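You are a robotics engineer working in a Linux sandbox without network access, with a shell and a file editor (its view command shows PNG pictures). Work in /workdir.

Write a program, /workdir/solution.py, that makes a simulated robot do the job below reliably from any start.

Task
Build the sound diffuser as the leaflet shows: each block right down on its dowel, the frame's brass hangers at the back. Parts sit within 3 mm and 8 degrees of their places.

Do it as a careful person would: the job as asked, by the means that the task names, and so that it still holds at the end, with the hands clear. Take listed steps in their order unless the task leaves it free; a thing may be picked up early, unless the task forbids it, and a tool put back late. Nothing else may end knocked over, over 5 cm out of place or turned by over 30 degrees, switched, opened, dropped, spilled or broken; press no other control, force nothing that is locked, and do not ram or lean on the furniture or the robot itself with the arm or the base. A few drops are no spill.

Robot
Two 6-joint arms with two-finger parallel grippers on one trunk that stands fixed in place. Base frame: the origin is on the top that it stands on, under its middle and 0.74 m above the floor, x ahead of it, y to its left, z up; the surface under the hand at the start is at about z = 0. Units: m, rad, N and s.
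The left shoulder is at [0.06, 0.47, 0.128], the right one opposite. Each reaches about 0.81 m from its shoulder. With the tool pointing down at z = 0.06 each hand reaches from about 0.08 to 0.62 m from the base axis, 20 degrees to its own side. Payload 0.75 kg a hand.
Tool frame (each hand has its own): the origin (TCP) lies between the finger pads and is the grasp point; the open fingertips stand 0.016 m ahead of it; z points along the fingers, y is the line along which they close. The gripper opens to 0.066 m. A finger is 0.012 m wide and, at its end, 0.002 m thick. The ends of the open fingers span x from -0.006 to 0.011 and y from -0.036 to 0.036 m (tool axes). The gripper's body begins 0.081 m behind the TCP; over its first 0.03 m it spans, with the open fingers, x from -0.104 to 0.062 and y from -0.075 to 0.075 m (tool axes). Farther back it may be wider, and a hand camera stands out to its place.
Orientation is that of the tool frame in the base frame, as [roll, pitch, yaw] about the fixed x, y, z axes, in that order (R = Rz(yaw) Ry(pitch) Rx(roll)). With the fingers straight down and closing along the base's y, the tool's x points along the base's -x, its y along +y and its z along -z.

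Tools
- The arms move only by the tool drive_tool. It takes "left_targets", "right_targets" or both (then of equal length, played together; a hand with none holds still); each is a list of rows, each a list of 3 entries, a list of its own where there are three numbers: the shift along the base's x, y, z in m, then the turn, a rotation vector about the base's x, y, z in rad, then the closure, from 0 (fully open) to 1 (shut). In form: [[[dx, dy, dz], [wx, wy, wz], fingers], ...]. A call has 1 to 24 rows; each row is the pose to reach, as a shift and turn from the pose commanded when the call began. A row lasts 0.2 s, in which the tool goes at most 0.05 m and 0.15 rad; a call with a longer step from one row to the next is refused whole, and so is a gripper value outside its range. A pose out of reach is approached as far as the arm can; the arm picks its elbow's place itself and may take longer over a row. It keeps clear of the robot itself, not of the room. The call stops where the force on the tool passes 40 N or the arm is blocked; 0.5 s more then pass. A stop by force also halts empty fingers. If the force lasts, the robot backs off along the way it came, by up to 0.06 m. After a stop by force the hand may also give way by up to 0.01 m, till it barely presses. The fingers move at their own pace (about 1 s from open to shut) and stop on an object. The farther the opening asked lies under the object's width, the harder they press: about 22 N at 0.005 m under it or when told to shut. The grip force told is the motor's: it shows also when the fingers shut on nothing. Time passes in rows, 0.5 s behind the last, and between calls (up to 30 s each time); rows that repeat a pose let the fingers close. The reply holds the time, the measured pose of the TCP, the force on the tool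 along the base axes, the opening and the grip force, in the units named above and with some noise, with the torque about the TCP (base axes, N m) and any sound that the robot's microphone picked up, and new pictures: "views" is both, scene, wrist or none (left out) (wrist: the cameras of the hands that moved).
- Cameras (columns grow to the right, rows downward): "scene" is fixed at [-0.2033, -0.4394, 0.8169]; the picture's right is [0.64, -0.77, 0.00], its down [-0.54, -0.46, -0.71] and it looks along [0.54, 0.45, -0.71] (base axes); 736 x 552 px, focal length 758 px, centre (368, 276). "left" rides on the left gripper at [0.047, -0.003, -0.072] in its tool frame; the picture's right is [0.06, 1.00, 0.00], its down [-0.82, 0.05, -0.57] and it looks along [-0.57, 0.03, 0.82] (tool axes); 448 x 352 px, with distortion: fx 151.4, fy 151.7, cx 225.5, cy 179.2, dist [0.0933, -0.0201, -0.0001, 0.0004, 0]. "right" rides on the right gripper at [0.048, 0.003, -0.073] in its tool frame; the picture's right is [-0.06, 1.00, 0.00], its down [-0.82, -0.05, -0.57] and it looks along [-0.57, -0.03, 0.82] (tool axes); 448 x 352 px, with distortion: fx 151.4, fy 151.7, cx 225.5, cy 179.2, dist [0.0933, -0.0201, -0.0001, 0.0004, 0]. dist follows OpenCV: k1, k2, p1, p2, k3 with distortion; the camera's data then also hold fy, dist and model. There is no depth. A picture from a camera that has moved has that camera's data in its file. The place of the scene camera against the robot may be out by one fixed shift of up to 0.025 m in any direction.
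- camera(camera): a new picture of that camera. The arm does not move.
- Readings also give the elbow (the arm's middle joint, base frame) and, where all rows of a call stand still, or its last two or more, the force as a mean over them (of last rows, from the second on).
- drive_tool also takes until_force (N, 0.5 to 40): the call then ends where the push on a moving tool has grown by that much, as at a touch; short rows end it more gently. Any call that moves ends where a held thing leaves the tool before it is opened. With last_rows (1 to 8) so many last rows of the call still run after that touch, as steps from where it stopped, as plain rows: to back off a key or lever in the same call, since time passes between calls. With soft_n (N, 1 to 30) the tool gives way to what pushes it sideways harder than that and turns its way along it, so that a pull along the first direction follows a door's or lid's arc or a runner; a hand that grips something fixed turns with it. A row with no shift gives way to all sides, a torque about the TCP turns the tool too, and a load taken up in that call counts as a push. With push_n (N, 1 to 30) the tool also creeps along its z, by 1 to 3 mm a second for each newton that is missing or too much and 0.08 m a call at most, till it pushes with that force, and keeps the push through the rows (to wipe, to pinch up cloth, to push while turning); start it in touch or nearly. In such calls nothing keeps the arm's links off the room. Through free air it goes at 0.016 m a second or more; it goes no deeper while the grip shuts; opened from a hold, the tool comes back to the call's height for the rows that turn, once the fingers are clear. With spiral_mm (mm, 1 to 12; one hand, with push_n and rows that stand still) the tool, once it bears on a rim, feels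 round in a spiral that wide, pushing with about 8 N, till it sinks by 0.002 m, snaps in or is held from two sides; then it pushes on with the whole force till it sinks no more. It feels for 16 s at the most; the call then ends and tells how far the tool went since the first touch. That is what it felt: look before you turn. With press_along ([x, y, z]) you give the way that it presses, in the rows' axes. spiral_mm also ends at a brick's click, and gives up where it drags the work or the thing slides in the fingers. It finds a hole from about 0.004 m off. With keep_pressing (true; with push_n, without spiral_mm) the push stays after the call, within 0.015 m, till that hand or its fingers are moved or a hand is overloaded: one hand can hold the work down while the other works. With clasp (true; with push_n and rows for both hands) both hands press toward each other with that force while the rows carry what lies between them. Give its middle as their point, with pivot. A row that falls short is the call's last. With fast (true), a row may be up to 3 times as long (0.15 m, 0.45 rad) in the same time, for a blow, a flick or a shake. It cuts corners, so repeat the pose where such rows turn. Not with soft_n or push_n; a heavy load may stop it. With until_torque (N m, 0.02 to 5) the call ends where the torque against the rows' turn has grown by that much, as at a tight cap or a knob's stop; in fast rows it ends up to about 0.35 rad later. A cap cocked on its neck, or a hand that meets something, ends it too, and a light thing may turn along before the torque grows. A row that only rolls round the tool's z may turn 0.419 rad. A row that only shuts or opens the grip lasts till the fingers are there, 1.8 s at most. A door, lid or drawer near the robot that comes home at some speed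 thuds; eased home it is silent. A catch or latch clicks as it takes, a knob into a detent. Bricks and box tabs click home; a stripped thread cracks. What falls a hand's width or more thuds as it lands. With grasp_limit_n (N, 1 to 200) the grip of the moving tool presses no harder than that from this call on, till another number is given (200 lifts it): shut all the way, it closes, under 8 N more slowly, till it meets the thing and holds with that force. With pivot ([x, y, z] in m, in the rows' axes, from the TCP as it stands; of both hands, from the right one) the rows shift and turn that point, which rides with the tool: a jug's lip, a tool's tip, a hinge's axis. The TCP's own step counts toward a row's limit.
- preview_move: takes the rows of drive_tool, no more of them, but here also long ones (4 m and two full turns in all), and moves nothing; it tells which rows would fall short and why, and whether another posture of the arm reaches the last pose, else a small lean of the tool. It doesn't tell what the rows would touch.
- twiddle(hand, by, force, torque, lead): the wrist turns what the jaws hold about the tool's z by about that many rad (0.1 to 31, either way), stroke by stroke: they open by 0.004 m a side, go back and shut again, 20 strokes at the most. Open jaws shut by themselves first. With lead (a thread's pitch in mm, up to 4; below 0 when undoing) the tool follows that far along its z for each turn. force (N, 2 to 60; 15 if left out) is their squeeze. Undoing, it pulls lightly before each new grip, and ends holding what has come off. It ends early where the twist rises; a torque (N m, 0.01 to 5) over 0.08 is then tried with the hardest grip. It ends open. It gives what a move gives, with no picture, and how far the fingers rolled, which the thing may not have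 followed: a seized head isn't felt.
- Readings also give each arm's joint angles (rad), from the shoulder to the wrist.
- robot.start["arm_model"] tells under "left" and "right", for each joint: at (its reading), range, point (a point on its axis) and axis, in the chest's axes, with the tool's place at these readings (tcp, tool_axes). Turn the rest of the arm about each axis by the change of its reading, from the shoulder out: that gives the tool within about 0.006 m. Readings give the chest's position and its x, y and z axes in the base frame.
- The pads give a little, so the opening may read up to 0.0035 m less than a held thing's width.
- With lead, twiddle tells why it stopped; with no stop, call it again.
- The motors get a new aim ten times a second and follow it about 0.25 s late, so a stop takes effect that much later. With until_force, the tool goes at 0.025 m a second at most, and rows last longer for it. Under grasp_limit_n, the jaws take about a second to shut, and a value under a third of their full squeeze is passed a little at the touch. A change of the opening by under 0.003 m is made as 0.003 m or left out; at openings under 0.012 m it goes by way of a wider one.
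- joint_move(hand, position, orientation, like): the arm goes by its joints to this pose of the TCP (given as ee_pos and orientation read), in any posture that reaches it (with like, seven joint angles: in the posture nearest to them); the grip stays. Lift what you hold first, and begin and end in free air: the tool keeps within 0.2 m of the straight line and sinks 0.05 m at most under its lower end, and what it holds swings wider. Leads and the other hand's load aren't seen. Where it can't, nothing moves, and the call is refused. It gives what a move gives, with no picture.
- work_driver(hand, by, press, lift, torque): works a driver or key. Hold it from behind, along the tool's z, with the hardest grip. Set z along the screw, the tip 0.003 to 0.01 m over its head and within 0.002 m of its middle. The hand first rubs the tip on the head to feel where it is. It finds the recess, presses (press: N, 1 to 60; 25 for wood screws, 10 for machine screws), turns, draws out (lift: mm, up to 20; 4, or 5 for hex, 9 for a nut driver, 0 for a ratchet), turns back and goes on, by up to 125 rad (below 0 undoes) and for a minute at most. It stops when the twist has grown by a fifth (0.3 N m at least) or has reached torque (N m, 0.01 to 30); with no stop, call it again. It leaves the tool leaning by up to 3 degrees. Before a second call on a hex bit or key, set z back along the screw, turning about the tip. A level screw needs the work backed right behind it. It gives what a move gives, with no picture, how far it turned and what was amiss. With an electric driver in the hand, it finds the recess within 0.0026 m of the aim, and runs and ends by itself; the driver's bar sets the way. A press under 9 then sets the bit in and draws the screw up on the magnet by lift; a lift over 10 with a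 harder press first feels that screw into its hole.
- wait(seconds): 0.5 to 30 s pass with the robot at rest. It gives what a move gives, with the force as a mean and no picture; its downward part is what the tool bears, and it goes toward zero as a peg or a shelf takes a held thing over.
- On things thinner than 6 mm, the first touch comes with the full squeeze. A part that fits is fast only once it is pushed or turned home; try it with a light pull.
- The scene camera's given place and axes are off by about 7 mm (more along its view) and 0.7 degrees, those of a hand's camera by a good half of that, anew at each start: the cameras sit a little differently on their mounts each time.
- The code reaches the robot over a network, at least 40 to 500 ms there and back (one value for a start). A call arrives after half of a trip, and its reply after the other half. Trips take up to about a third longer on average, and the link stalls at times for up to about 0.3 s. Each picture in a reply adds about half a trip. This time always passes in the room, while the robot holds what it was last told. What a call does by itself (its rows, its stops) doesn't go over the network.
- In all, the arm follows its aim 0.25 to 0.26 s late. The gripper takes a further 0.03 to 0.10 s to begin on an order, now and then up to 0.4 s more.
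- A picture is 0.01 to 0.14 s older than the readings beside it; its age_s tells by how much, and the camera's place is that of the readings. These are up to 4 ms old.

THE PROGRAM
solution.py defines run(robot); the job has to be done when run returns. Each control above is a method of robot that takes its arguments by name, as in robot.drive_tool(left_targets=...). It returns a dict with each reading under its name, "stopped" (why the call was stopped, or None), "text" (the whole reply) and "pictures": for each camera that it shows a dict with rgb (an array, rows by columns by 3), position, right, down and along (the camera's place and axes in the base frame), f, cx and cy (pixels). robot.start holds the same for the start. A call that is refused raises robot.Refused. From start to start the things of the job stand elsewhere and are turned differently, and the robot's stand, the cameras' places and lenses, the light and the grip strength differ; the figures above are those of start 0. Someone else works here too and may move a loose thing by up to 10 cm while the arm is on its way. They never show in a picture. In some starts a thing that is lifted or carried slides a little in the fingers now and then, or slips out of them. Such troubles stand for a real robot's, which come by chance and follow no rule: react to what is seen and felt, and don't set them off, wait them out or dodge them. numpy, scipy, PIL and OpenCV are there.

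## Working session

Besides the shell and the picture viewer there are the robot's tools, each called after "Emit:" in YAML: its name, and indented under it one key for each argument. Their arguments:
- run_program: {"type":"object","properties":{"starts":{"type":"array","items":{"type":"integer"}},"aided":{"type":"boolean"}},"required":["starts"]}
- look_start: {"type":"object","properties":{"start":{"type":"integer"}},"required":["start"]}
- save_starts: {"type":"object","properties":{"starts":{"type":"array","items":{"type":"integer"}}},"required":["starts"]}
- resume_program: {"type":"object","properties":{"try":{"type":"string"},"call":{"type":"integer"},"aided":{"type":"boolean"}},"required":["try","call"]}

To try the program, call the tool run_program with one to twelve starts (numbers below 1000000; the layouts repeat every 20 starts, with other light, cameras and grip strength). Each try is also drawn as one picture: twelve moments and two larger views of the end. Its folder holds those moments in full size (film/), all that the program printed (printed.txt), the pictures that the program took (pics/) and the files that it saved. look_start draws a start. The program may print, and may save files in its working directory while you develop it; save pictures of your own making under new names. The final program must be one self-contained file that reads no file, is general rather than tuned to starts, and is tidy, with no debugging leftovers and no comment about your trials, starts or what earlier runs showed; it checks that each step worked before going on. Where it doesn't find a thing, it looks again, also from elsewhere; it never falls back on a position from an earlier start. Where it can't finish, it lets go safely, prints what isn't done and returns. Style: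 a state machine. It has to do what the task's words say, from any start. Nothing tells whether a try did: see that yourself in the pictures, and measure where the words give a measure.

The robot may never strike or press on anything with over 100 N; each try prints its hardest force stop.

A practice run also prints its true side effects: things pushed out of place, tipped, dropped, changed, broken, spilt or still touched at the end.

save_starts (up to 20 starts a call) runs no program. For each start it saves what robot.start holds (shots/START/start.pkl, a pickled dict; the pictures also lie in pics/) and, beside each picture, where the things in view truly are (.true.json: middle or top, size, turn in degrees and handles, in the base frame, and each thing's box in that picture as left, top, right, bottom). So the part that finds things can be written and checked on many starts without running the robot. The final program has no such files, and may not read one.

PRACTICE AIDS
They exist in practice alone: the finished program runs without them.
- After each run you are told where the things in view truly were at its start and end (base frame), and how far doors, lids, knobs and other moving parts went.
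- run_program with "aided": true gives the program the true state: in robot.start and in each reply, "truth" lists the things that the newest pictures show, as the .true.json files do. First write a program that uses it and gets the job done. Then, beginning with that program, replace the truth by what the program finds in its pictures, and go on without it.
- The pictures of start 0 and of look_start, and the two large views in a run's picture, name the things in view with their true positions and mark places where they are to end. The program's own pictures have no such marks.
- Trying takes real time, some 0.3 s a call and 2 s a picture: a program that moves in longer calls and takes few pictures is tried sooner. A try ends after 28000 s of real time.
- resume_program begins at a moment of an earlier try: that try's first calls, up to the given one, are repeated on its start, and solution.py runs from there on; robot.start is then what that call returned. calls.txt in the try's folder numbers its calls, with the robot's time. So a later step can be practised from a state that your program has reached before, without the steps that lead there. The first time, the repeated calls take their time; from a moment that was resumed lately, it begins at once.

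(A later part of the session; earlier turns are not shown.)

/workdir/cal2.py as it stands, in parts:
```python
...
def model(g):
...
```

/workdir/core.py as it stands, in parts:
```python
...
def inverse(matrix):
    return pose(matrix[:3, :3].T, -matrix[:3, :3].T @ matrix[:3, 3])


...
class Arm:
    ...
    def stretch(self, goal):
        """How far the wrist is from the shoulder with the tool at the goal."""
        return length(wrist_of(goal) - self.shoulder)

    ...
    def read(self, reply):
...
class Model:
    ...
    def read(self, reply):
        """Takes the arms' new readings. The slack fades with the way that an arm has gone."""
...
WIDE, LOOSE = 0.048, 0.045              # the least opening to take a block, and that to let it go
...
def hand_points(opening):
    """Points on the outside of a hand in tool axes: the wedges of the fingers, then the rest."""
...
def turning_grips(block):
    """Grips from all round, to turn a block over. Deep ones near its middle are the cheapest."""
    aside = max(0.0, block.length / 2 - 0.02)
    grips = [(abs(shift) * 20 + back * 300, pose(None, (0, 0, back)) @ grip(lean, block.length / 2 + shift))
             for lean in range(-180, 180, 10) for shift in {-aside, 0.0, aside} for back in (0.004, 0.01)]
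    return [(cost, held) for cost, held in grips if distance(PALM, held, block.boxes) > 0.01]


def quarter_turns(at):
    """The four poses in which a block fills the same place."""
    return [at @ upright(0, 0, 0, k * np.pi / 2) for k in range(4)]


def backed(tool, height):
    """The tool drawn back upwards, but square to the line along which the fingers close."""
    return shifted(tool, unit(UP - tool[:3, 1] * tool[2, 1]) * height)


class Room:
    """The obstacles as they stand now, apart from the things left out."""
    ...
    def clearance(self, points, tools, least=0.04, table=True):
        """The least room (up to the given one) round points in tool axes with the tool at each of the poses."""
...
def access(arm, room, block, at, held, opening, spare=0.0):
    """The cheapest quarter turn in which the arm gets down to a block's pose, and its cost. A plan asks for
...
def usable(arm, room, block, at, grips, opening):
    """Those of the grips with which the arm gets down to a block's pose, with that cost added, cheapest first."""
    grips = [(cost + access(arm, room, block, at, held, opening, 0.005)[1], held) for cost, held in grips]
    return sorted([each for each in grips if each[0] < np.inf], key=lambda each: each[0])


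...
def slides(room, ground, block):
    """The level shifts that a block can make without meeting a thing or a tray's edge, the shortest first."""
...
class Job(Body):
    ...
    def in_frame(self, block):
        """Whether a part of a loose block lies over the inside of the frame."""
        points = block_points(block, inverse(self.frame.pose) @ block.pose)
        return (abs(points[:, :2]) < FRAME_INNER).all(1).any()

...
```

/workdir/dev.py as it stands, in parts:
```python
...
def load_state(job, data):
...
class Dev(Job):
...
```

```bash
cd /workdir && python3 - <<'E'
import cv2,numpy as np
fs=['053','054','055','057','060','061','062','063','066']
ims=[cv2.imread('runs/042_start70410/o_%s.jpg'%f) for f in fs]
print([i.shape for i in ims])
ims=[cv2.resize(i,(640,503)) for i in ims]
cv2.imwrite('v/m.png',np.vstack([np.hstack(ims[i:i+3]) for i in (0,3,6)]))
E
sed -n 1,200p runs/042_start70410/log.txt | cut -c1-220 | sed -n 60,150p; cat rp.py
```

```text
[(704, 896, 3), (704, 896, 3), (704, 896, 3), (704, 896, 3), (704, 896, 3), (704, 896, 3), (704, 896, 3), (704, 896, 3), (704, 896, 3)]
   33 t93 l at [298 114  62] err [-1.6 2.0 -3.4|0.6 0.3 -0.0] F [ 1.  -1.3 -5.4] op 46.7 C
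   34 t95 l at [300 112  64] err [-1.2 -0.5 -1.5|0.1 0.1 -0.2] F [-1.   0.1 -6.2] op 46.7 C
   35 t98 l at [301 113  65] err [-0.7 -0.1 -0.8|0.1 0.3 -0.4] F [ 1.1 -2.9 -5.2] op 46.7 C
   36 t100 l at [301 115  62] err [-1.1 1.2 -3.9|0.3 0.3 -0.4] F [ 3.2 -4.7 -5. ] op 46.7 C
== lower_frame call 36 t 100 real 138 cpu 16
   37 t102 l at [300 117  35] err [-0.7 1.1 -0.9|0.5 0.3 -0.1] F [ 0.1  1.3 11.4] op 46.7 C
   39 t105 l at [298 118  94] err [-0.5 0.5 -0.4|0.0 0.1 0.0] F [ 0.4 -1.8 -1.8] op 65.6 C
   40 t107 l at [309 133 250] err [1.7 -2.4 0.4|0.2 0.0 0.2] F [ 0.2 -1.4 -1.4] op 65.6
   40 WATCH cam [0.4 -0.5 -0.6|-0.2 0.1 -0.1] fr [-0.1 -1.5] 88 F87 x90 m98 l100 s96 x82 m100 s98 l82 x91 m94 s97 l95 m94 x91 s96 l99 g96 
   41 t110 l at [326 117 221] err [-1.2 0.2 0.6|-0.0 0.2 -0.2] F [-2.3  2.3 -0.8] op 65.6
   41 WATCH cam [-0.0 0.5 -0.2|-0.1 -0.1 0.0] fr [0.1 0.1] 88 F88 x95 m97 l99 s99 x78 s99 l98 x89 s100 l97 m100 x92 s96 l99 g95 
== choose call 41 t 110 real 152 cpu 17
   plan left short [250. 383.   4.] -> (1, 0) lean 15 tip 16.0
== approach call 41 t 110 real 153 cpu 18
   42 t114 l at [252 383  92] err [0.8 -0.5 -0.5|-0.0 -0.2 -0.3] F [ 2.4 -1.7 -1.7] op 48.6
   42 WATCH cam [-0.6 0.6 0.9|-0.1 0.1 -0.1] fr [0.2 0. ] 82 F82 x97 m100 l84 *s100 x96 m96 s99 l100 m100 g97 
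      hole short [None, np.False_] False
== grasp call 42 t 114 real 157 cpu 18
   43 t116 l at [251 382  70] err [-0.6 -0.7 0.2|-0.4 0.1 -0.2] F [-0.5  1.   3.1] op 48.6
   43 WATCH cam [0.1 0.5 -0.1|0.0 0.0 0.1] fr [-0.  -0.1] 0 F85 x97 l80 *s100 x99 m99 s100 l100 m98 g97 
   44 t118 l at [251 384  38] err [-0.5 1.4 0.6|-0.0 0.2 0.3] F [-0.2  0.3  3. ] op 48.6
   44 WATCH cam [-0.3 0.0 0.3|0.0 0.1 0.1] fr [-0. -0.] 0 x82 l76 *s99 x96 m97 s98 l99 m99 g97 
   46 t121 l at [250 387  69] err [-0.5 1.1 0.7|-0.1 -0.1 0.0] F [ 0.6 -0.4 -3.1] op 37.4
   46 WATCH cam [-0.1 -0.0 0.1|-0.0 -0.0 -0.0] fr [ 0. -0.] 0 F88 x95 *s98 x99 m99 s98 l99 m100 held [0.3 -0.2 -0.5|0.4 1.3 -0.4]
   truth [0.251, 0.385, 0.05] yaw -82.0 tilt 0 est-true [1.2 1.3 0.3] frame [0.313, 0.117, 0.016] -90.0
== bring call 46 t 121 real 168 cpu 18
   47 t126 l at [297 216  86] err [-1.9 1.1 -1.8|-0.1 0.3 -0.1] F [-2.5  2.2 -0.5] op 37.4
   47 WATCH cam [0.8 -0.1 -0.7|-0.1 0.1 0.1] fr [ 0.2 -0.6] 89 F89 *s85 s95 x89 s100 l100 s67 held [0.6 0.2 3.8|-0.4 -0.8 0.2]
== insert call 47 t 126 real 176 cpu 19
   48 t128 l at [298 215  72] err [-0.5 0.3 -1.3|0.2 -0.0 0.0] F [-0.2 -0.6  1.9] op 37.4
   48 WATCH cam [0.1 -0.2 0.0|0.0 0.0 0.0] fr [ 0.2 -0.3] 87 F86 *s88 s95 x95 s96 l100 s72 held [-0.0 0.0 0.3|-0.0 0.2 -0.0]
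      misfit [-0.6 0.5 19.4|0.4 -0.0 0.1] aim [[0. 0.]]
   49 t130 l at [299 215  62] err [0.1 -0.0 -0.2|-0.2 -0.1 0.0] F [0.9 0.3 2.5] op 37.4 C
      misfit [0.1 -0.2 9.3|-0.2 -0.1 0.0] aim []
== press call 49 t 130 real 183 cpu 19
   50 t132 l at [299 214  52] err [0.2 -0.4 3.4|-0.6 -0.1 0.2] F [-3.   4.3 17. ] op 37.4 C
   50 WATCH cam [0.2 0.0 0.3|0.1 -0.0 0.0] fr [-0.  -0.1] 81 F80 *s84 s97 x94 s93 l100 held [0.2 -0.1 -0.2|0.1 0.7 -0.0]
      misfit [0.4 -0.3 -0.3|0.1 -0.0 0.2] aim []
   truth [0.301, 0.215, 0.03] yaw -180.0 tilt 0 est-true [ 0.2 -0.5 -0.5] frame [0.313, 0.117, 0.016] -90.0
   HOME l 0 (1, 0) tool-axes [-0.2  0.4  0.3] [0.4 -0.3 -0.3|0.1 -0.0 0.2]
== release call 50 t 132 real 188 cpu 20
   52 t136 l at [300 214  96] err [0.9 -0.4 0.7|-0.1 -0.0 0.2] F [ 0.5 -0.8 -3.8] op 45.4
   52 WATCH cam [-0.5 -0.1 -0.4|0.0 -0.0 0.0] fr [-0.1  0.3] 92 F91 *S98 s96 x93 s92 l100 s79 g99 
      misfit [0.1 -0.5 -0.6|-0.2 0.1 0.2] aim []
   truth [0.301, 0.215, 0.03] yaw -180.0 tilt 0 est-true [-0.2 -0.6 -0.8] frame [0.313, 0.117, 0.016] -90.0
   SEATED (1, 0) [0.1 -0.5 -0.6|-0.2 0.1 0.2]
== choose call 52 t 136 real 194 cpu 20
   plan left short [256. 314.   4.] -> (2, 2) lean 15 tip 19.5
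== approach call 52 t 136 real 194 cpu 20
   53 t141 l at [256 314  90] err [-0.1 0.5 0.8|0.0 -0.4 0.3] F [ 1.1 -2.6  0.3] op 57.5
   53 WATCH cam [-0.3 1.0 0.8|0.0 0.0 -0.1] fr [-0.   0.9] 93 F93 x98 m100 l97 S92 m99 *s100 l99 m93 g97 
      hole short [None, np.False_] False
== grasp call 53 t 141 real 199 cpu 21
   54 t143 l at [258 312  66] err [1.5 -1.1 0.1|-0.1 -0.2 0.2] F [ 0.9 -0.3  2.2] op 57.5
   54 WATCH cam [-0.1 0.2 0.3|-0.0 0.1 -0.0] fr [-0. -0.] 92 F92 x99 m99 l99 S90 m100 *s100 l100 g93 
   55 t144 l at [257 313  35] err [0.1 -0.4 1.2|0.2 0.1 -0.1] F [0.8 0.2 3.4] op 57.5
   55 WATCH cam [0.0 0.4 0.2|0.0 0.0 0.0] fr [ 0.  -0.1] 0 F72 x99 m97 l100 S100 m98 *s100 l100 g97 
   57 t147 l at [258 315  67] err [0.5 1.4 1.3|0.1 -0.2 0.4] F [ 0.8 -1.  -3.5] op 37.2
   57 WATCH cam [-0.1 0.0 0.1|-0.0 -0.0 -0.1] fr [ 0. -0.] 95 F94 x100 m99 l99 S95 m99 *s100 l100 held [0.1 -0.1 -0.3|0.1 1.1 -0.0]
   truth [0.301, 0.215, 0.03] yaw -180.0 tilt 0 est-true [-42.   99.3  20.9] frame [0.313, 0.117, 0.016] -90.0
== bring call 57 t 147 real 209 cpu 21
   STOPPED 58 stopped in row 8 (left hand): the held thing left the tool; the commanded pose is now the measured one
   58 t150 l at [259 142  89] err [-0.9 5.0 4.3|-0.0 -0.3 0.5] F [ 1.  -1.1  0.4] op 0.0
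   SETBACK bring the left arm was stopped: stopped in row 8 (left hand): the held thing left the tool; the commanded pose is now the measured one
== recover call 58 t 150 real 213 cpu 21
   59 t153 l at [259 142 168] err [0.1 0.7 -1.7|0.2 0.2 0.3] F [ 0.9 -1.  -2.3] op 0.0 C
   60 t155 l at [307 138 247] err [-0.7 1.2 -2.4|0.4 0.1 -0.1] F [-2.5  3.5 -2.2] op 45.2
   60 WATCH cam [0.7 -0.4 -0.1|-0.1 0.0 0.0] fr [ 0.6 -1.2] 86 F84 x98 m96 l99 S99 x84 m100 l83 x94 m95 s99 l98 m96 x92 s96 l99 g100 
== search call 60 t 155 real 219 cpu 23
   61 t158 l at [272 128 241] err [-0.3 -0.2 0.7|0.0 -0.1 -0.2] F [ 3.3 -4.8  2.1] op 45.2
   61 WATCH cam [0.2 -0.1 -0.3|0.0 -0.0 0.0] fr [-0.  0.] 80 F80 x91 m95 l100 S81 x74 m99 l81 x93 m96 s98 l92 m97 x95 s97 l99 m87 g97 
   EXAMINE short [253. 195.  41.]
   62 t165 l at [301 198 135] err [-0.6 0.8 -1.3|-0.0 0.3 -0.2] F [ 3.9 -4.4  1. ] op 45.2
   62 WATCH cam [-0.2 0.5 0.1|0.1 -0.1 0.0] fr [ 0. -0.] 84 F84 m90 S79 l86 m97 g100 
   63 t170 l at [235 211 123] err [1.5 -1.1 3.9|-0.5 -0.1 0.4] F [ 1.7 -3.4 -0.9] op 45.2
   63 WATCH cam [-0.6 1.7 -1.0|0.3 0.1 -0.2] fr [-0.   0.1] 89 F88 x92 m99 l99 S94 *s92 s94 m93 x80 s99 l98 m92 s81 g97 
      hole short [None, np.False_] False
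   FOUND [252. 194.  41.] axis [-0.66  0.72  0.21]
   truth [0.301, 0.215, 0.03] yaw -180.0 tilt 0 est-true [-46.6 -21.5  11.3] frame [0.313, 0.117, 0.016] -90.0
   lost 0 frame [297.33 117.68  -0.19] -90.3001054284727 fixtures [array([548.68,  72.13, -22.5 ]), array([200., 790.,   0.]), array([ 200., -650.,    0.])]
== choose call 63 t 170 real 241 cpu 30
   SETBACK choose no arm gets at the short block
== recover call 63 t 170 real 245 cpu 33
   65 t177 l at [235 213 171] err [0.9 0.9 1.1|-0.2 -0.1 0.4] F [ 0.1 -1.6 -3.2] op 49.3 C
   66 t180 l at [307 138 250] err [-0.2 1.2 -0.4|-0.2 0.1 -0.0] F [-3.9  4.4 -2.9] op 49.3
   66 WATCH cam [0.5 -0.7 -0.3|-0.2 0.2 0.0] fr [-0.4 -1.7] 87 F85 x88 m94 l97 S99 x88 m98 l84 x95 m90 s99 l98 m93 x93 s94 l99 g96 
== search call 66 t 180 real 255 cpu 34
   67 t183 l at [251 167 239] err [1.5 -0.2 -0.5|-0.1 -0.0 0.0] F [ 3.8 -4.4  3.2] op 49.3
   67 WATCH cam [0.3 0.2 -0.1|0.1 0.0 -0.0] fr [-0.1  0. ] 84 F85 m84 S77 m99 l84 x73 m96 s100 m95 x88 s90 l99 g100 
   67 WATCH cam [0.1 0.0 -0.0|-0.0 0.0 0.0] fr [-0.  0.] 91 F90 m83 S91 m99 *s80 l84 x73 m96 s100 m95 x88 s90 l99 g100 
   68 t186 l at [258 198 180] err [-0.6 -1.2 -0.4|0.2 0.2 -0.2] F [ 2.3 -3.8 -0.1] op 49.3
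# offline replay: rp.py RUN [checkpoint]  (logs and overlays go to v/)
import sys,pickle,os,glob
os.chdir('/workdir/v')
exec(open('/workdir/core.py').read()+open('/workdir/dev.py').read())
d='/workdir/runs/'+sys.argv[1]
calls=pickle.load(open(d+'/calls.pkl','rb'))
if len(sys.argv)>2:
    n=int(sys.argv[2].split('_')[1]); first=int(sorted(glob.glob(d+'/ck_*'))[0].split('ck_')[1].split('_')[0]) if 'arm_model' not in calls[0] else 0
    k=n-first; last=int(sys.argv[3])-first if len(sys.argv)>3 else 10**6
    tap=Tap(None,[calls[k][2] if k else calls[0]]+calls[k+1:last+1]); job=resume(tap,d+'/'+sys.argv[2]+'.pkl')
else:
    tap=Tap(None,calls); job=Dev(tap)
try: job.run()
except AttributeError as e: print('end',e) if 'NoneType' in str(e) and 'drive_tool' in str(e) else traceback.print_exc()
```

View /workdir/v/m.png

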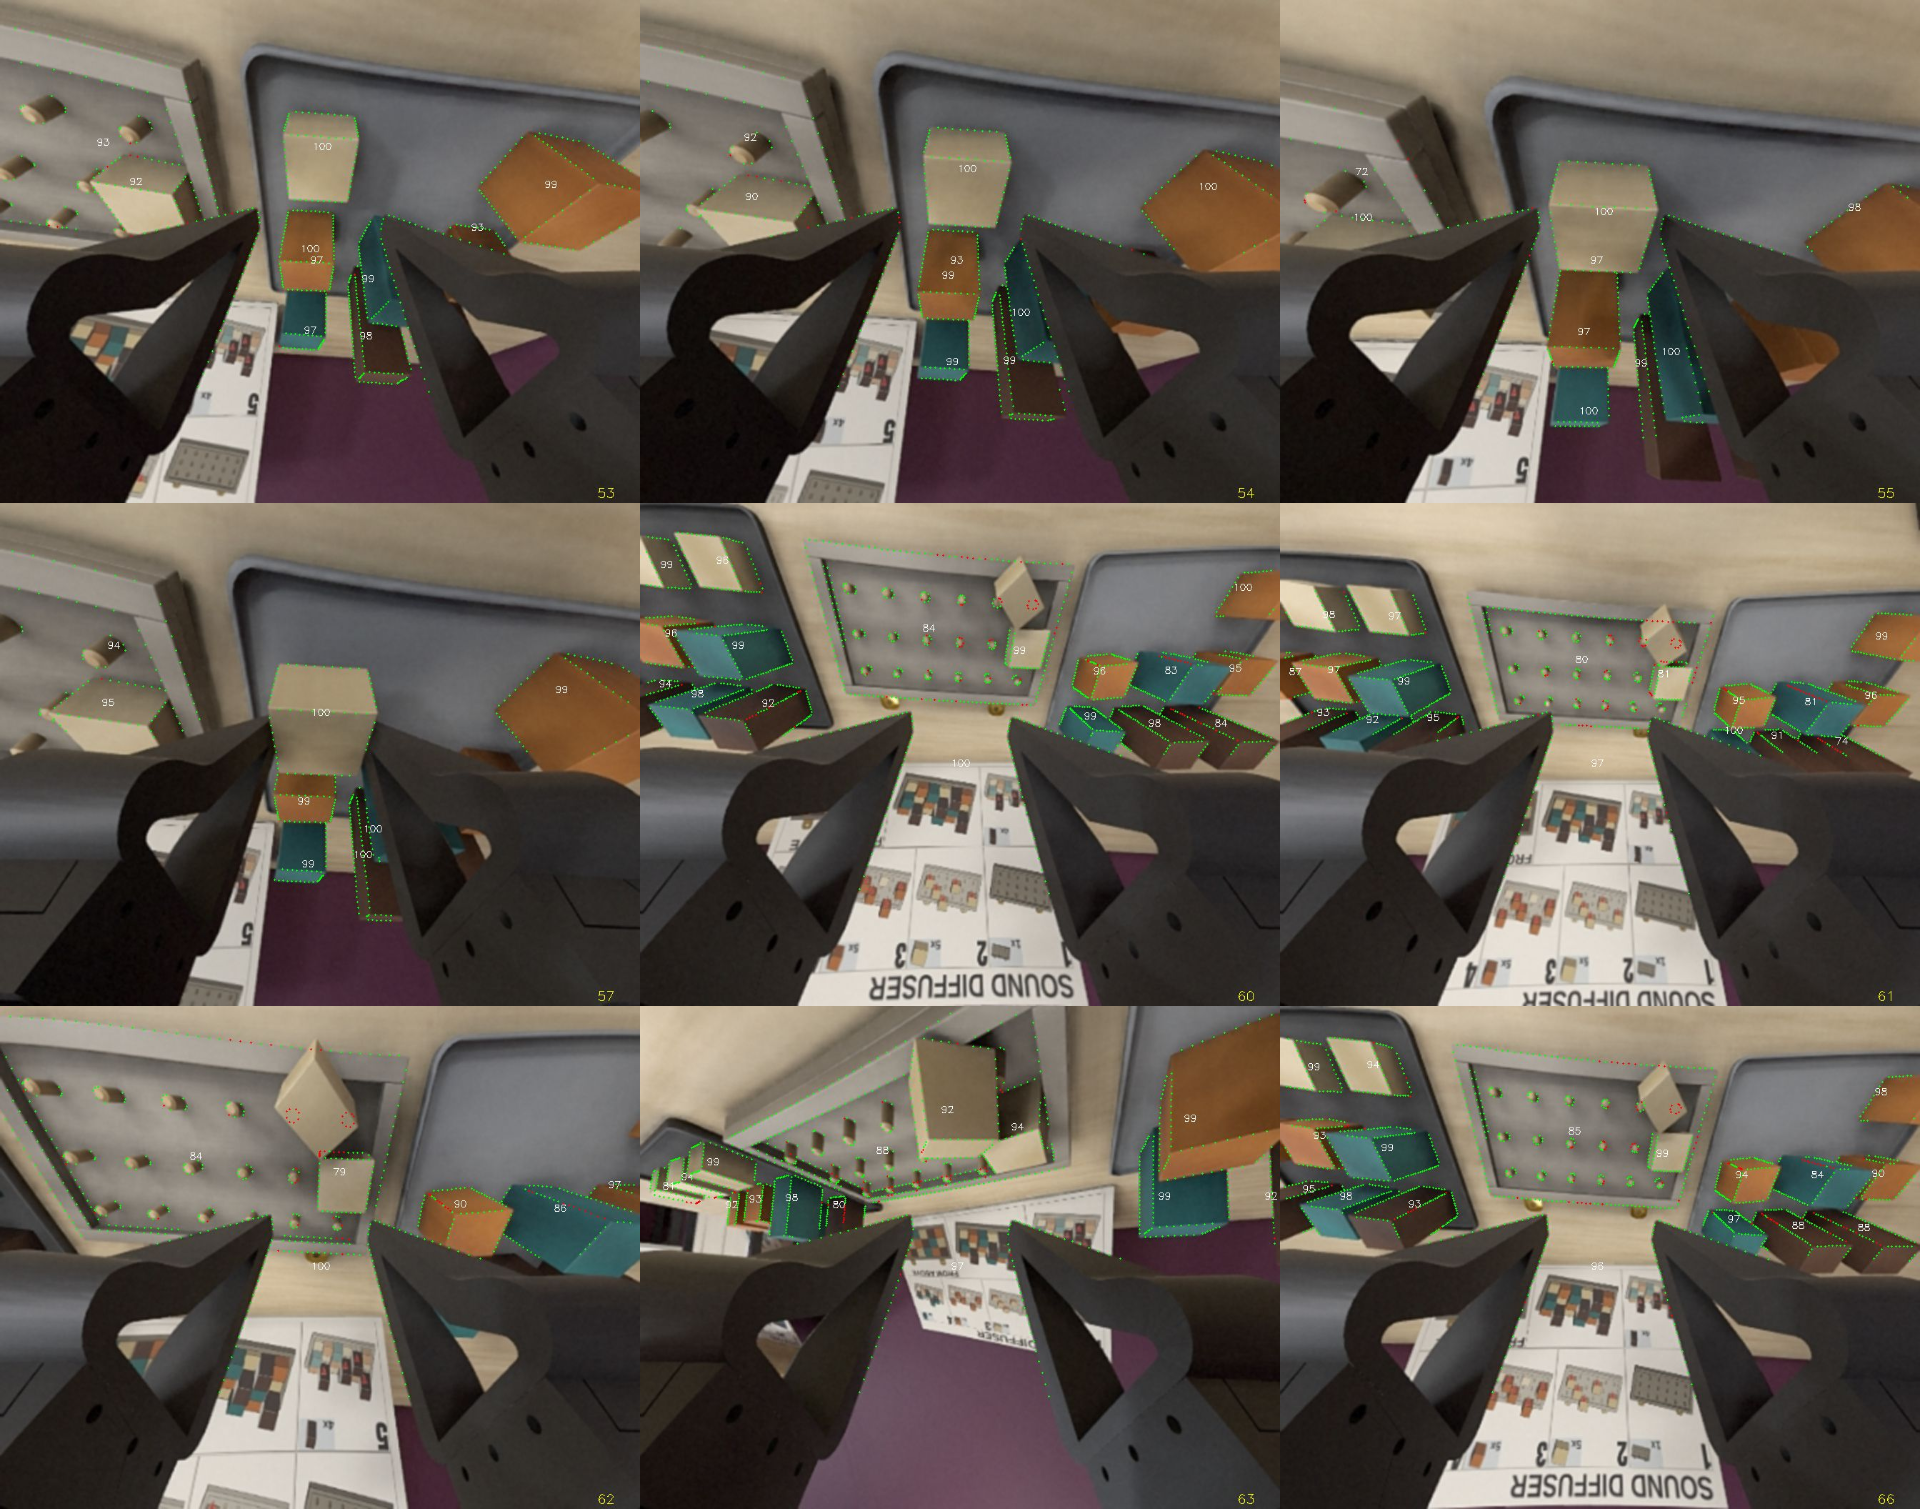

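```bash
cd /workdir && cat dev.py | head -220; cat src/30_arm.py
```

```text
# ================================================================ development only
import pickle, time, os, sys, traceback, copy
np.set_printoptions(suppress=True, linewidth=200, precision=2)
LOGF = open('log.txt', 'w')
def note(*a): print(*a, file=LOGF, flush=True)
def mm(g): return '[%s|%s]' % (' '.join('%.1f' % x for x in g[:3] * 1e3), ' '.join('%.1f' % x for x in g[3:] / DEG))
def draw(pic, found, sc=2, text=''):
    im = cv2.resize(np.clip(255 * (pic.rgb[:, :, ::-1] / 255) ** .75, 0, 255).astype(np.uint8), None, fx=sc, fy=sc, interpolation=cv2.INTER_CUBIC)
    for e in found:
        ok = (e.strengths * (abs(e.offsets) < 1)).max(1) > .25
        for u, o in zip(e.pixels, ok): cv2.circle(im, tuple(int(round((a + .5) * sc - .5)) for a in u), 1, (0, 255, 0) if o else (0, 0, 255), -1)
        u = e.pixels.mean(0) * sc; cv2.putText(im, '%d' % (100 * e.match()), (int(u[0]) - 10, int(u[1])), 0, .45, (255, 255, 255), 1)
    cv2.putText(im, text, (im.shape[1] - 60, im.shape[0] - 8), 0, .6, (0, 255, 255), 1)
    return im
def dump_state(job):
    import io
    def enc(o, memo):
        if isinstance(o, (Thing, Arm, Model, Ground)):
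            if id(o) in memo: return memo[id(o)]
            r = memo[id(o)] = {'__cls__': type(o).__name__}
            r.update({k: enc(v, memo) for k, v in vars(o).items() if k not in ('edges', 'dowel')}); return r
        if isinstance(o, list): return [enc(x, memo) for x in o]
        if isinstance(o, dict): return {k: enc(v, memo) for k, v in o.items()}
        return o
    return enc({k: v for k, v in vars(job).items() if k not in ('robot', 'picture', 'limit')}, {})
def load_state(job, data):
    def dec(o, memo):
        if isinstance(o, dict) and '__cls__' in o:
            if id(o) in memo: return memo[id(o)]
            c = globals()[o['__cls__']]
            r = memo[id(o)] = Block(o['kind']) if c is Block else c() if c in (Frame, Ground) else c.__new__(c)
            vars(r).update({k: dec(v, memo) for k, v in o.items() if k != '__cls__' and (k != 'boxes' or c is Fixture)}); return r
        if isinstance(o, list): return [dec(x, memo) for x in o]
        if isinstance(o, dict): return {k: dec(v, memo) for k, v in o.items()}
        return o
    vars(job).update(dec(data, {}))
class Tap:
    def __init__(s, robot, replay=(), base=0):
        s.robot, s.calls, s.replay, s.base = robot, [], list(replay), base
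        s.start = s.replay.pop(0) if s.replay else robot.start
        s.last = s.start; s.Refused = getattr(robot, 'Refused', KeyError)
    def __getattr__(s, name):
        def call(**k):
            r = s.replay.pop(0)[2] if s.replay else getattr(s.robot, name)(**k)
            s.calls.append((name, k, r)); s.last = r
            return r
        return call
class Dev(Job):
    limit = 99
    save = True
    def n(s): return len(s.robot.calls) + s.robot.base
    def take_in(s, reply):
        super().take_in(reply)
        if s.stopped: note('   STOPPED', s.n(), s.stopped)
        t = reply.get('text', '')
        if 'sound' in t or 'heard' in t: note('   SOUND', s.n(), [l for l in t.split('\n') if 'sound' in l or 'heard' in l])
    def follow(s, paths, *a, **k):
        try: super().follow(paths, *a, **k)
        finally:
            if paths:
                arm, end = s.arm, paths[-1][-1]
                note('   %d t%.0f %s at %s err %s F %s op %.1f%s' % (s.n(), s.robot.last['time_s'], arm.name[0], (arm.pose[:3, 3] * 1e3).round().astype(int), mm(gap(arm.pose, arm.true_chain(end)[0])), arm.force, arm.opening * 1e3, '' if k.get('free', True) else ' C'))
    def watch(s):
        arm = s.arm; cam = arm.camera; b = s.load; before = b.local if b else None; fr = s.frame.pose
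        f = super().watch()
        g = gap(arm.camera, cam)
        lab = lambda t: 'g' if t is arm else 'F' if t is s.frame else ('*' if t is s.block else '') + ('SMLX' if t.parent is s.frame else 'smlx')[t.kind]
        note('   %d WATCH cam %s fr %s %s %s' % (s.n(), mm(g), (gap(s.frame.pose, fr)[:2] * 1e3).round(1), '%.0f' % (100 * (s.frame.match or 0)), ' '.join('%s%d' % (lab(e.thing), 100 * e.match()) for e in f)), 'held ' + mm(gap(b.local, before)) if b else '')
        s.sample(f)
        if s.save: cv2.imwrite('o_%03d.jpg' % s.n(), draw(s.picture, f, 2, str(s.n())), [1, 80])
        return f
    def examine(s, block, place):
        note('   EXAMINE', NAMES[block.kind], (place * 1e3).round()); super().examine(block, place)
        if block.local is not None:
            b, s.block = s.block, block; note('   FOUND', (block.middle * 1e3).round(), 'axis', block.pose[:3, 2]); s.truth(); s.block = b
    def read_hole(s, block):
        r = super().read_hole(block); note('      hole', NAMES[block.kind], [shows_hole(s.model, s.picture, e) for e in (block.pose, block.flipped(block.pose))], r); return r
    def sample(s, found):
        pic = s.picture; eye = pic.camera[:3, 3]; raw = cv2.GaussianBlur(pic.rgb, (0, 0), 1) + 4
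        for e in found:
            if isinstance(e.thing, Block) and e.match() > .5:
                pts, nrm, _ = e.thing.marks()[1]; pts = carry(e.thing.pose, pts); nrm = nrm @ e.thing.pose[:3, :3].T
                px, ok = pic.project(pts); ok &= (pic.at(pic.covered, px) == 0) & (cast(s.model.things, eye, pts)[0] > .99) & ((unit(eye - pts) * nrm).sum(1) * .008 * 151 / length(eye - pts) > 2.5)
                r = np.log(pic.at(raw, px[ok]) / s.arm.table)
                COLS.append(np.c_[np.full(ok.sum(), e.thing.kind), nrm[ok, 2], r[:, 0] - r[:, 1], r[:, 2] - r[:, 1], np.exp(r[:, 1]), pic.at(pic.colours, px[ok], e.thing.kind)])
    def misfit(s, *a):
        g = super().misfit(*a); note('      misfit', mm(g), 'aim', np.round(np.array(a) * 1e3, 1)); return g
    def truth(s):
        T = s.robot.last.get('truth') or []
        fr = [t for t in T if 'frame' in t['name']]
        if not fr or s.block is None or s.block.local is None: return
        off = carry(s.frame.pose, np.array([0, .0129, 0])) - fr[0]['centre']; off[2] = 0
        c = [t for t in T if t['name'] == NAMES[s.block.kind] + ' block']
        if c:
            t = min(c, key=lambda t: length(s.block.middle - off - t['centre']))
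            note('   truth', t['centre'], 'yaw', t['yaw'], 'tilt', t['tilt'], 'est-true', ((s.block.middle - off - t['centre']) * 1e3).round(1), 'frame', fr[0]['centre'], fr[0]['yaw'])
def traced(name):
    def state(s):
        note('== %s call %d t %.0f real %.0f cpu %.0f' % (name, s.n(), s.robot.last['time_s'], time.time() - T0, time.process_time()))
        if s.save and name in ('choose', 'recover', 'search', 'bring'): pickle.dump((name, dump_state(s)), open('ck_%03d_%s.pkl' % (s.n(), name), 'wb'))
        if name == 'choose' and len(s.frame.seated) >= s.limit: return s.finish
        try:
            nxt = getattr(Job, name)(s)
        except Setback as e:
            note('   SETBACK', name, e); raise
        except Exception:
            note(traceback.format_exc()); raise
        if name == 'choose' and nxt.__name__ in ('approach', 'shove'):
            note('   plan', s.arm.name, NAMES[s.block.kind], (s.block.place * 1e3).round(), '->', s.cell or (s.spot[:3, 3] * 1e3).round(), 'lean %.0f' % ((np.pi - tilt_of(s.held)) / DEG), 'tip %.1f' % (1e3 * (s.block.length - carry(inverse(s.held), np.array([.01, 0, .0175]))[2])))
        elif name in ('survey', 'search'):
            note('   lost', len(s.model.lost), 'frame', s.frame.place * 1e3, yaw_of(s.frame.pose) / DEG, 'fixtures', [f.place * 1e3 for f in s.model.fixtures[3:]])
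        elif name in ('grasp', 'press', 'release'): s.truth()
        if name == 'press':
            note('   HOME', s.arm.name[0], s.block.kind, s.cell, 'tool-axes', (s.arm.pose[:3, :3].T @ gap(s.block.pose, s.goal())[:3] * 1e3).round(1), mm(gap(s.block.pose, s.goal())))
        if name == 'release' and s.cell:
            g = gap(s.block.pose, s.cell_pose(s.cell)); g[3:] = np.r_[np.cross(UP, s.block.pose[:3, 2])[:2], wrapped(yaw_of(s.block.pose) - yaw_of(s.frame.pose), np.pi / 2)]
            note('   SEATED', s.cell, mm(g))
        return nxt
    state.__name__ = name
    setattr(Dev, name, state)
for name in 'survey search choose approach grasp bring insert press set_down release recover inspect turn_frame lower_frame stow let_go finish shove'.split():
    if hasattr(Job, name): traced(name)
T0 = time.time(); COLS = []
RESUME = None
LIMIT = 99
JOB = Dev
def resume(tap, path):
    name, data = pickle.load(open(path, 'rb'))
    job = JOB.__new__(JOB); job.fruitless = job.fumbles = 0; job.inspected = False; job.robot = tap; job.picture = None; load_state(job, data)
    for a in job.arms:
        if hasattr(a, 'dead_ends'): a.dead_ends = [d for d in a.dead_ends if len(d) == 3]
        else: a.dead_ends = []; a.limits = a.limits + (0.1, -0.1); a.limits[3] = (-2.5, 2.5); a.limits[4, 0] = .14
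    tap.base = int(os.path.basename(path).split('_')[1])
    def once():
        del job.survey
        return getattr(job, name)
    job.survey = once
    return job
def run(robot):
    tap = Tap(robot); job = resume(tap, RESUME) if RESUME else JOB(tap); job.limit = LIMIT
    try:
        job.run()
    except Exception:
        note(traceback.format_exc()); print(traceback.format_exc()[-600:])
    finally:
        pickle.dump([tap.start] + tap.calls, open('calls.pkl', 'wb'))
        if COLS: np.save('cols.npy', np.vstack(COLS))
        print('seated', len(job.frame.seated), 'calls', len(tap.calls))


# ---------------------------------------------------------------- the arms

JOINTS = [0, 1, 3, 4, 5, 6]     # of the seven readings, those that move
# What is expected of the numbers behind the joints' trailing (see Arm.trailing), and their standard deviations.
TRAIL = np.r_[np.zeros(6), (2.3, 2.5, 4.5, 2.2, 2.8, 2.2), (23, 5), (48, 10, 50, 30), (0, 0, -5, 0, 0, 0)] * 1e-3
TRAIL_DOUBT = np.r_[np.full(6, 6), (1, 2, 2, 1, 1, 1), (8, 8), (20, 30, 25, 35), (3, 3, 4, 10, 10, 10)] * 1e-3
SCATTER = spread(0.0006, 0.002)     # how far from its command the tool happens to land
IDLE = np.array([0.0007, 0.001, 0.001, 0.0012, 0.001, 0.0025])  # smaller turns of a joint are left out
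DOWN = np.diag([-1.0, 1.0, -1.0])
WRIST = 0.2                     # from the wrist to the TCP
FOLDED, REACH = 0.175, 0.594    # from the shoulder to the wrist: the least, and short of a straight elbow


def pointing(yaw, lean):
    """The tool pointing down, but leaning so that its camera goes down and outwards."""
    return turn(UP * yaw) @ turn((0, -lean, 0)) @ DOWN


def wrist_of(tool):
    return tool[:3, 3] - WRIST * tool[:3, 2]


class Arm:
    """One arm: its chain, its readings, and what the filter has learnt of their errors."""
    parent = None

    def __init__(self, name, start):
        self.name = name
        model, chest = start["arm_model"][name], np.array(start["chest position"])
        self.zero = np.array(model["at"])[JOINTS]
        self.limits = np.array(model["range"])[JOINTS] + (0.1, -0.1)
        self.limits[3], self.limits[4, 0] = (-2.5, 2.5), 0.14       # the wrist must not flip over
        self.dead_ends = []             # places of the wrist at which the arm has got no further
        self.points = np.array(model["point"])[JOINTS] + chest
        self.axes = unit(np.array(model["axis"])[JOINTS])
        self.home = pose(Rotation.from_matrix(np.array(model["tool_axes"]).T).as_matrix(), model["tcp"] + chest)
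        self.shoulder = self.points[1]
        self.side = np.sign(self.shoulder[1])
        self.bound = abs(self.shoulder[1]) + 0.06       # how far out to its side the elbow may go
        self.errors = np.zeros(9)       # six offsets of the joints, and the sag of three under their load
        self.slack = np.zeros(6)        # what these leave unexplained near the present pose
        self.mount = None               # the camera in tool axes
        self.table = None               # the table's colour to this camera
        self.slots = None
        self.registered = False         # whether its camera has seen the frame
        self.joints = self.zero
        self.opening = FULL_OPENING
        self.force = np.zeros(3)
        self.pose = np.eye(4)
        self.read(start)
        self.command = self.chain(self.joints)[0]       # the pose that the robot was last told
        if length(gap(pose(DOWN), self.command)[3:]) < 0.08:
            self.command[:3, :3] = DOWN
        self.closure = 0.0
        self.trail, self.trail_covariance = TRAIL, np.diag(TRAIL_DOUBT ** 2)
        self.heading = np.zeros(6)      # the way that each joint went last; 0 if it was left idle
        self.way = None                 # the postures at which the last move began and was to end

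    def chain(self, joints):
        """The tool's pose as the joints' readings give it, and how it changes with each joint."""
        link, axes, points = np.eye(4), [], []
        for axis, point, angle in zip(self.axes, self.points, joints - self.zero):
            axes.append(link[:3, :3] @ axis)
            points.append(carry(link, point))
            rotation = turn(axis * angle)
            link = link @ pose(rotation, point - rotation @ point)
        tool = link @ self.home
        return tool, np.r_[np.cross(axes, tool[:3, 3] - points).T, np.transpose(axes)]

    def loads(self, joints):
        """Maps the errors to the joints: each has an offset, and three sag with their lever."""
        levers = self.chain(joints)[1][2]
        return np.c_[np.eye(6), np.diag(levers)[:, [1, 2, 4]]]

    def true_chain(self, joints):
        """The tool's true pose at these readings, and how it changes with each joint."""
        tool, jacobian = self.chain(joints + self.loads(joints) @ self.errors)
        return nudged(tool, self.slack), jacobian

    def solve(self, goal, joints, chain):
        """The joints near the given ones at which a chain puts the tool at the goal, or None."""
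        for _ in range(25):
            tool, jacobian = chain(joints)
            step = gap(goal, tool)
            if abs(step).max() < 2e-6:
                return joints
            change = np.linalg.solve(jacobian.T @ jacobian + 1e-6 * np.eye(6), jacobian.T @ step)
            joints = joints + change * min(1, 0.5 / abs(change).max())
        return None

    def stretch(self, goal):
        """How far the wrist is from the shoulder with the tool at the goal."""
        return length(wrist_of(goal) - self.shoulder)

    def elbow_out(self, joints):
        """How far out to the arm's side its elbow is."""
        rotation = turn(self.axes[0] * (joints - self.zero)[0]) @ turn(self.axes[1] * (joints - self.zero)[1])
        return (self.shoulder + rotation @ (self.points[2] - self.shoulder))[1] * self.side

    def posture(self, goal, joints=None):
        """The readings at which the tool truly is at the goal, elbow up, or None if it can't get there."""
        if self.stretch(goal) > REACH:
            return None
        bound = self.bound if joints is None else max(self.bound, self.elbow_out(joints))
        if joints is None:
            bearings = [np.arctan2(*(wrist_of(tool) - self.shoulder)[1::-1]) for tool in (self.home, goal)]
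            swing = bearings[1] - bearings[0]
            roll = yaw_of(goal @ pose(self.home[:3, :3].T)) - swing
            joints = np.array([self.zero[0] + swing * np.sign(self.axes[0, 2]), 0.2, 1.4, 0.0, 1.5,
                               wrapped(self.zero[5] + roll * np.sign(self.axes[5, 2]))]).clip(*self.limits.T)
        low, high = np.minimum(self.limits[:, 0], joints), np.maximum(self.limits[:, 1], joints)
        joints = self.solve(goal, joints, self.true_chain)
        if joints is None or (joints < low).any() or (joints > high).any():
            return None
        return joints if self.elbow_out(joints) <= bound else None

    def line(self, goal, joints):
        """The postures on a straight way from the given one to the goal, or None."""
        start, path = self.true_chain(joints)[0], [joints]
        step = gap(goal, start)
        count = int(length(step[:3]) / 0.015 + length(step[3:]) / 0.2) + 1
        for share in np.arange(1, count + 1) / count:
            path.append(self.posture(nudged(start, step * share), path[-1]))
            if path[-1] is None:
                return None

    def cramped(self, path, margin):
        """Whether a path of postures is missing, or comes within a margin of where the wrist would flip over."""
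        return path is None or min(self.limits[3, 1] - abs(path[:, 3]).max(),
                                   path[:, 4].min() - self.limits[4, 0]) < margin

    def mark_dead_end(self):
        self.dead_ends.append(wrist_of(self.pose))

    def shuns(self, *tools):
        """Whether one of these poses is near a dead end."""
        return any(length(wrist_of(tool) - place) < 0.045 for tool in tools for place in self.dead_ends)

    def traces(self, goals):
        """Whether the tool can go straight from each of the goals to the next."""
        path = [self.posture(goals[0])]
        for goal in goals[1:]:
            path = None if path is None or path[-1] is None else self.line(goal, path[-1])
        return path is not None

    def trailing(self, joints, heading):
        """Maps the trail's numbers to how far each joint stays behind its command: a fixed part, friction,
        more friction and sag with the joint's lever, and an offset of the commanded pose as a whole."""
        tool, jacobian = self.chain(joints)
        levers, offset = np.diag(jacobian[2]), np.linalg.pinv(jacobian, 1e-3)
        return np.c_[np.eye(6), np.diag(heading), (abs(levers) * heading)[:, 1:3], levers[:, 1:5],
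                     offset[:, :3], offset[:, 3:] @ tool[:3, :3]]

    def command_for(self, joints, heading=np.zeros(6)):
        """The command that takes the arm to a posture; with no heading it holds it there without a push."""
        return self.chain(joints + self.trailing(joints, heading) @ self.trail)[0]

    def commands(self, path, speed):
        """The poses to command row by row along a path of postures. The arm starts and ends gently, and
        each joint is led by as much as it trails."""
        tools = [self.chain(joints)[0] for joints in path]
        times = np.r_[0, np.cumsum([apart(a, b, 0.3) for a, b in pairs(tools)])] / speed
        count = int(times[-1] + min(2.0, np.sqrt(3 * times[-1]))) + 1
        paces = np.minimum(np.minimum(np.arange(count), np.arange(count)[::-1]) + 1, 3)
        before, poses, idle = path[0], [], np.ptp(path, axis=0) < IDLE
        path, self.heading = np.where(idle, path[0], path), np.zeros(6)
        for time in np.cumsum(paces) / paces.sum() * times[-1]:
            joints = np.array([np.interp(time, times, column) for column in path.T])
            moved = abs(joints - before) > 4e-4
            self.heading = np.where(moved, np.sign(joints - before), self.heading)
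            before = np.where(moved, joints, before)
            poses.append(self.command_for(joints, self.heading))
        return poses

    def doubt_command(self):
        """Allows for the robot's commanded pose having come apart from the one kept here."""
        self.trail_covariance[-6:, -6:] += np.diag(spread(0.008, 0.02) ** 2)

    def halted(self):
        """Takes in that the robot has given up its command and holds the arm where it is."""
        self.command = self.command_for(self.joints)
        self.doubt_command()

    def miss(self):
        """How far from its aim the last move has ended."""
        return apart(self.chain(self.way[1])[0], self.chain(self.joints)[0], WRIST)

    def learn_trail(self):
        """Learns how the joints trail from where the last move has ended. It must have ended freely."""
        start, goal = self.way
        way, moved = length(goal - start), self.heading != 0
        if self.miss() > 0.008:
            self.doubt_command()
        self.trail_covariance[:6, :6] += np.eye(6) * min(0.002, 0.002 * way) ** 2
        landing = np.linalg.pinv(self.chain(goal)[1], 1e-3) * SCATTER
        noise = (landing @ landing.T + np.eye(6) * min(0.003, 0.001 + 0.004 * way) ** 2)[np.ix_(moved, moved)]
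        rows = self.trailing(goal, self.heading)[moved]
        gain = self.trail_covariance @ rows.T @ np.linalg.inv(rows @ self.trail_covariance @ rows.T + noise)
        self.trail = self.trail + gain @ np.clip((goal - self.joints)[moved], -0.08, 0.08)
        self.trail_covariance -= gain @ rows @ self.trail_covariance

    def read(self, reply):
        told = pose(Rotation.from_euler("xyz", reply[self.name + "_orientation"]).as_matrix(),
                    reply[self.name + "_ee_pos"])
        coarse = np.array(reply[self.name + "_joint angles"])[JOINTS]
        tool, jacobian = self.chain(coarse)
        weights = 1 / spread(1e-4, 6e-4)
        self.joints = coarse + np.linalg.lstsq(np.r_[jacobian * weights[:, None], np.eye(6) / 1e-3],
                                               np.r_[gap(told, tool) * weights, np.zeros(6)], rcond=None)[0]
        self.opening = reply[self.name + "_opening"]
        self.force = np.array(reply[self.name + "_contact_force"])
        if self.mount is None:
            data = reply["pictures"][self.name]
            axes = Rotation.from_matrix(np.array([data["right"], data["down"], data["along"]]).T).as_matrix()
            self.mount = inverse(told) @ pose(axes, data["position"])
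        self.refresh()

    def refresh(self):
        self.pose = self.true_chain(self.joints)[0]

    @property
    def camera(self):
        return self.pose @ self.mount
```

```bash
cd /workdir && cat > ld.py <<'E'
import sys,pickle,os,glob
os.chdir('/workdir/v')
exec(open('/workdir/core.py').read()+open('/workdir/dev.py').read())
def load(run, ck):
    job=Dev.__new__(Dev); job.fruitless=job.fumbles=0
    name,data=pickle.load(open('/workdir/runs/%s/%s.pkl'%(run,ck),'rb')); load_state(job,data); return job
E
cat > t1.py <<'E'
exec(open('/workdir/ld.py').read())
job=load('042_start70410','ck_063_choose')
b=[b for b in job.model.loose if job.in_frame(b)][0]
print(b.pose)
room=Room(job.model,b); arm=job.arms[0]
g=turning_grips(b); print(len(g))
res=[]
for cost,held in g:
    for q,t in enumerate(quarter_turns(b.pose)):
        tool=t@inverse(held)
        if tool[2,2]>-.4 or abs(tool[2,1])>.75: continue
        cl=[room.clearance(hand_points(o),[backed(tool,r) for r in (0,.02,.05)]) for o in (WIDE,.042)]
        res.append((round(cl[0]*1e3,1),round(cl[1]*1e3,1),q,round(tool[2,2],2),round(tool[2,1],2),round(cost,1),round(arm.stretch(tool),2),access(arm,room,b,b.pose,held,WIDE,.005)))
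res.sort(reverse=True)
for r in res[:20]: print(r)
print([ (a.name,len(usable(a,room,b,b.pose,g,WIDE))) for a in job.arms])
print(slides(room,job.ground,b))
E
python3 t1.py
```

```text
[[-0.3  -0.68 -0.66  0.26]
 [-0.   -0.7   0.72  0.18]
 [-0.95  0.22  0.21  0.04]
 [ 0.    0.    0.    1.  ]]
72
(np.float64(1.9), np.float64(3.1), 0, np.float64(-0.93), np.float64(0.22), 3.0, np.float64(0.29), (None, inf))
(np.float64(1.5), np.float64(1.6), 0, np.float64(-0.87), np.float64(0.22), 3.0, np.float64(0.25), (None, inf))
(np.float64(1.4), np.float64(2.1), 2, np.float64(-0.87), np.float64(-0.22), 3.0, np.float64(0.25), (None, inf))
(np.float64(0.9), np.float64(1.7), 0, np.float64(-0.97), np.float64(0.22), 3.0, np.float64(0.32), (None, inf))
(np.float64(0.9), np.float64(0.9), 2, np.float64(-0.77), np.float64(-0.22), 3.0, np.float64(0.22), (None, inf))
(np.float64(0.7), np.float64(0.3), 2, np.float64(-0.52), np.float64(-0.22), 3.0, np.float64(0.16), (None, inf))
(np.float64(0.5), np.float64(2.6), 2, np.float64(-0.93), np.float64(-0.22), 3.0, np.float64(0.29), (None, inf))
(np.float64(0.5), np.float64(0.5), 2, np.float64(-0.66), np.float64(-0.22), 3.0, np.float64(0.18), (None, inf))
(np.float64(0.3), np.float64(0.3), 0, np.float64(-0.77), np.float64(0.22), 3.0, np.float64(0.21), (None, inf))
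(np.float64(0.3), np.float64(0.2), 2, np.float64(-0.66), np.float64(-0.22), 1.2, np.float64(0.19), (None, inf))
(np.float64(-0.1), np.float64(-0.2), 0, np.float64(-0.66), np.float64(0.22), 3.0, np.float64(0.18), (None, inf))
(np.float64(-0.1), np.float64(-0.5), 0, np.float64(-0.87), np.float64(0.22), 1.2, np.float64(0.25), (None, inf))
(np.float64(-0.2), np.float64(1.9), 2, np.float64(-0.97), np.float64(-0.22), 3.0, np.float64(0.33), (None, inf))
(np.float64(-0.3), np.float64(0.2), 2, np.float64(-0.77), np.float64(-0.22), 1.2, np.float64(0.22), (None, inf))
(np.float64(-0.6), np.float64(0.0), 2, np.float64(-0.52), np.float64(-0.22), 1.2, np.float64(0.16), (None, inf))
(np.float64(-0.7), np.float64(-0.7), 0, np.float64(-0.93), np.float64(0.22), 1.2, np.float64(0.29), (None, inf))
(np.float64(-0.8), np.float64(-0.1), 0, np.float64(-0.98), np.float64(0.22), 3.0, np.float64(0.36), (None, inf))
(np.float64(-0.9), np.float64(0.6), 2, np.float64(-0.87), np.float64(-0.22), 1.2, np.float64(0.26), (None, inf))
(np.float64(-0.9), np.float64(-0.2), 2, np.float64(-0.98), np.float64(-0.22), 3.0, np.float64(0.37), (None, inf))
(np.float64(-0.9), np.float64(-0.5), 0, np.float64(-0.66), np.float64(0.22), 1.2, np.float64(0.18), (None, inf))
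[('left', 0), ('right', 0)]
[]
```

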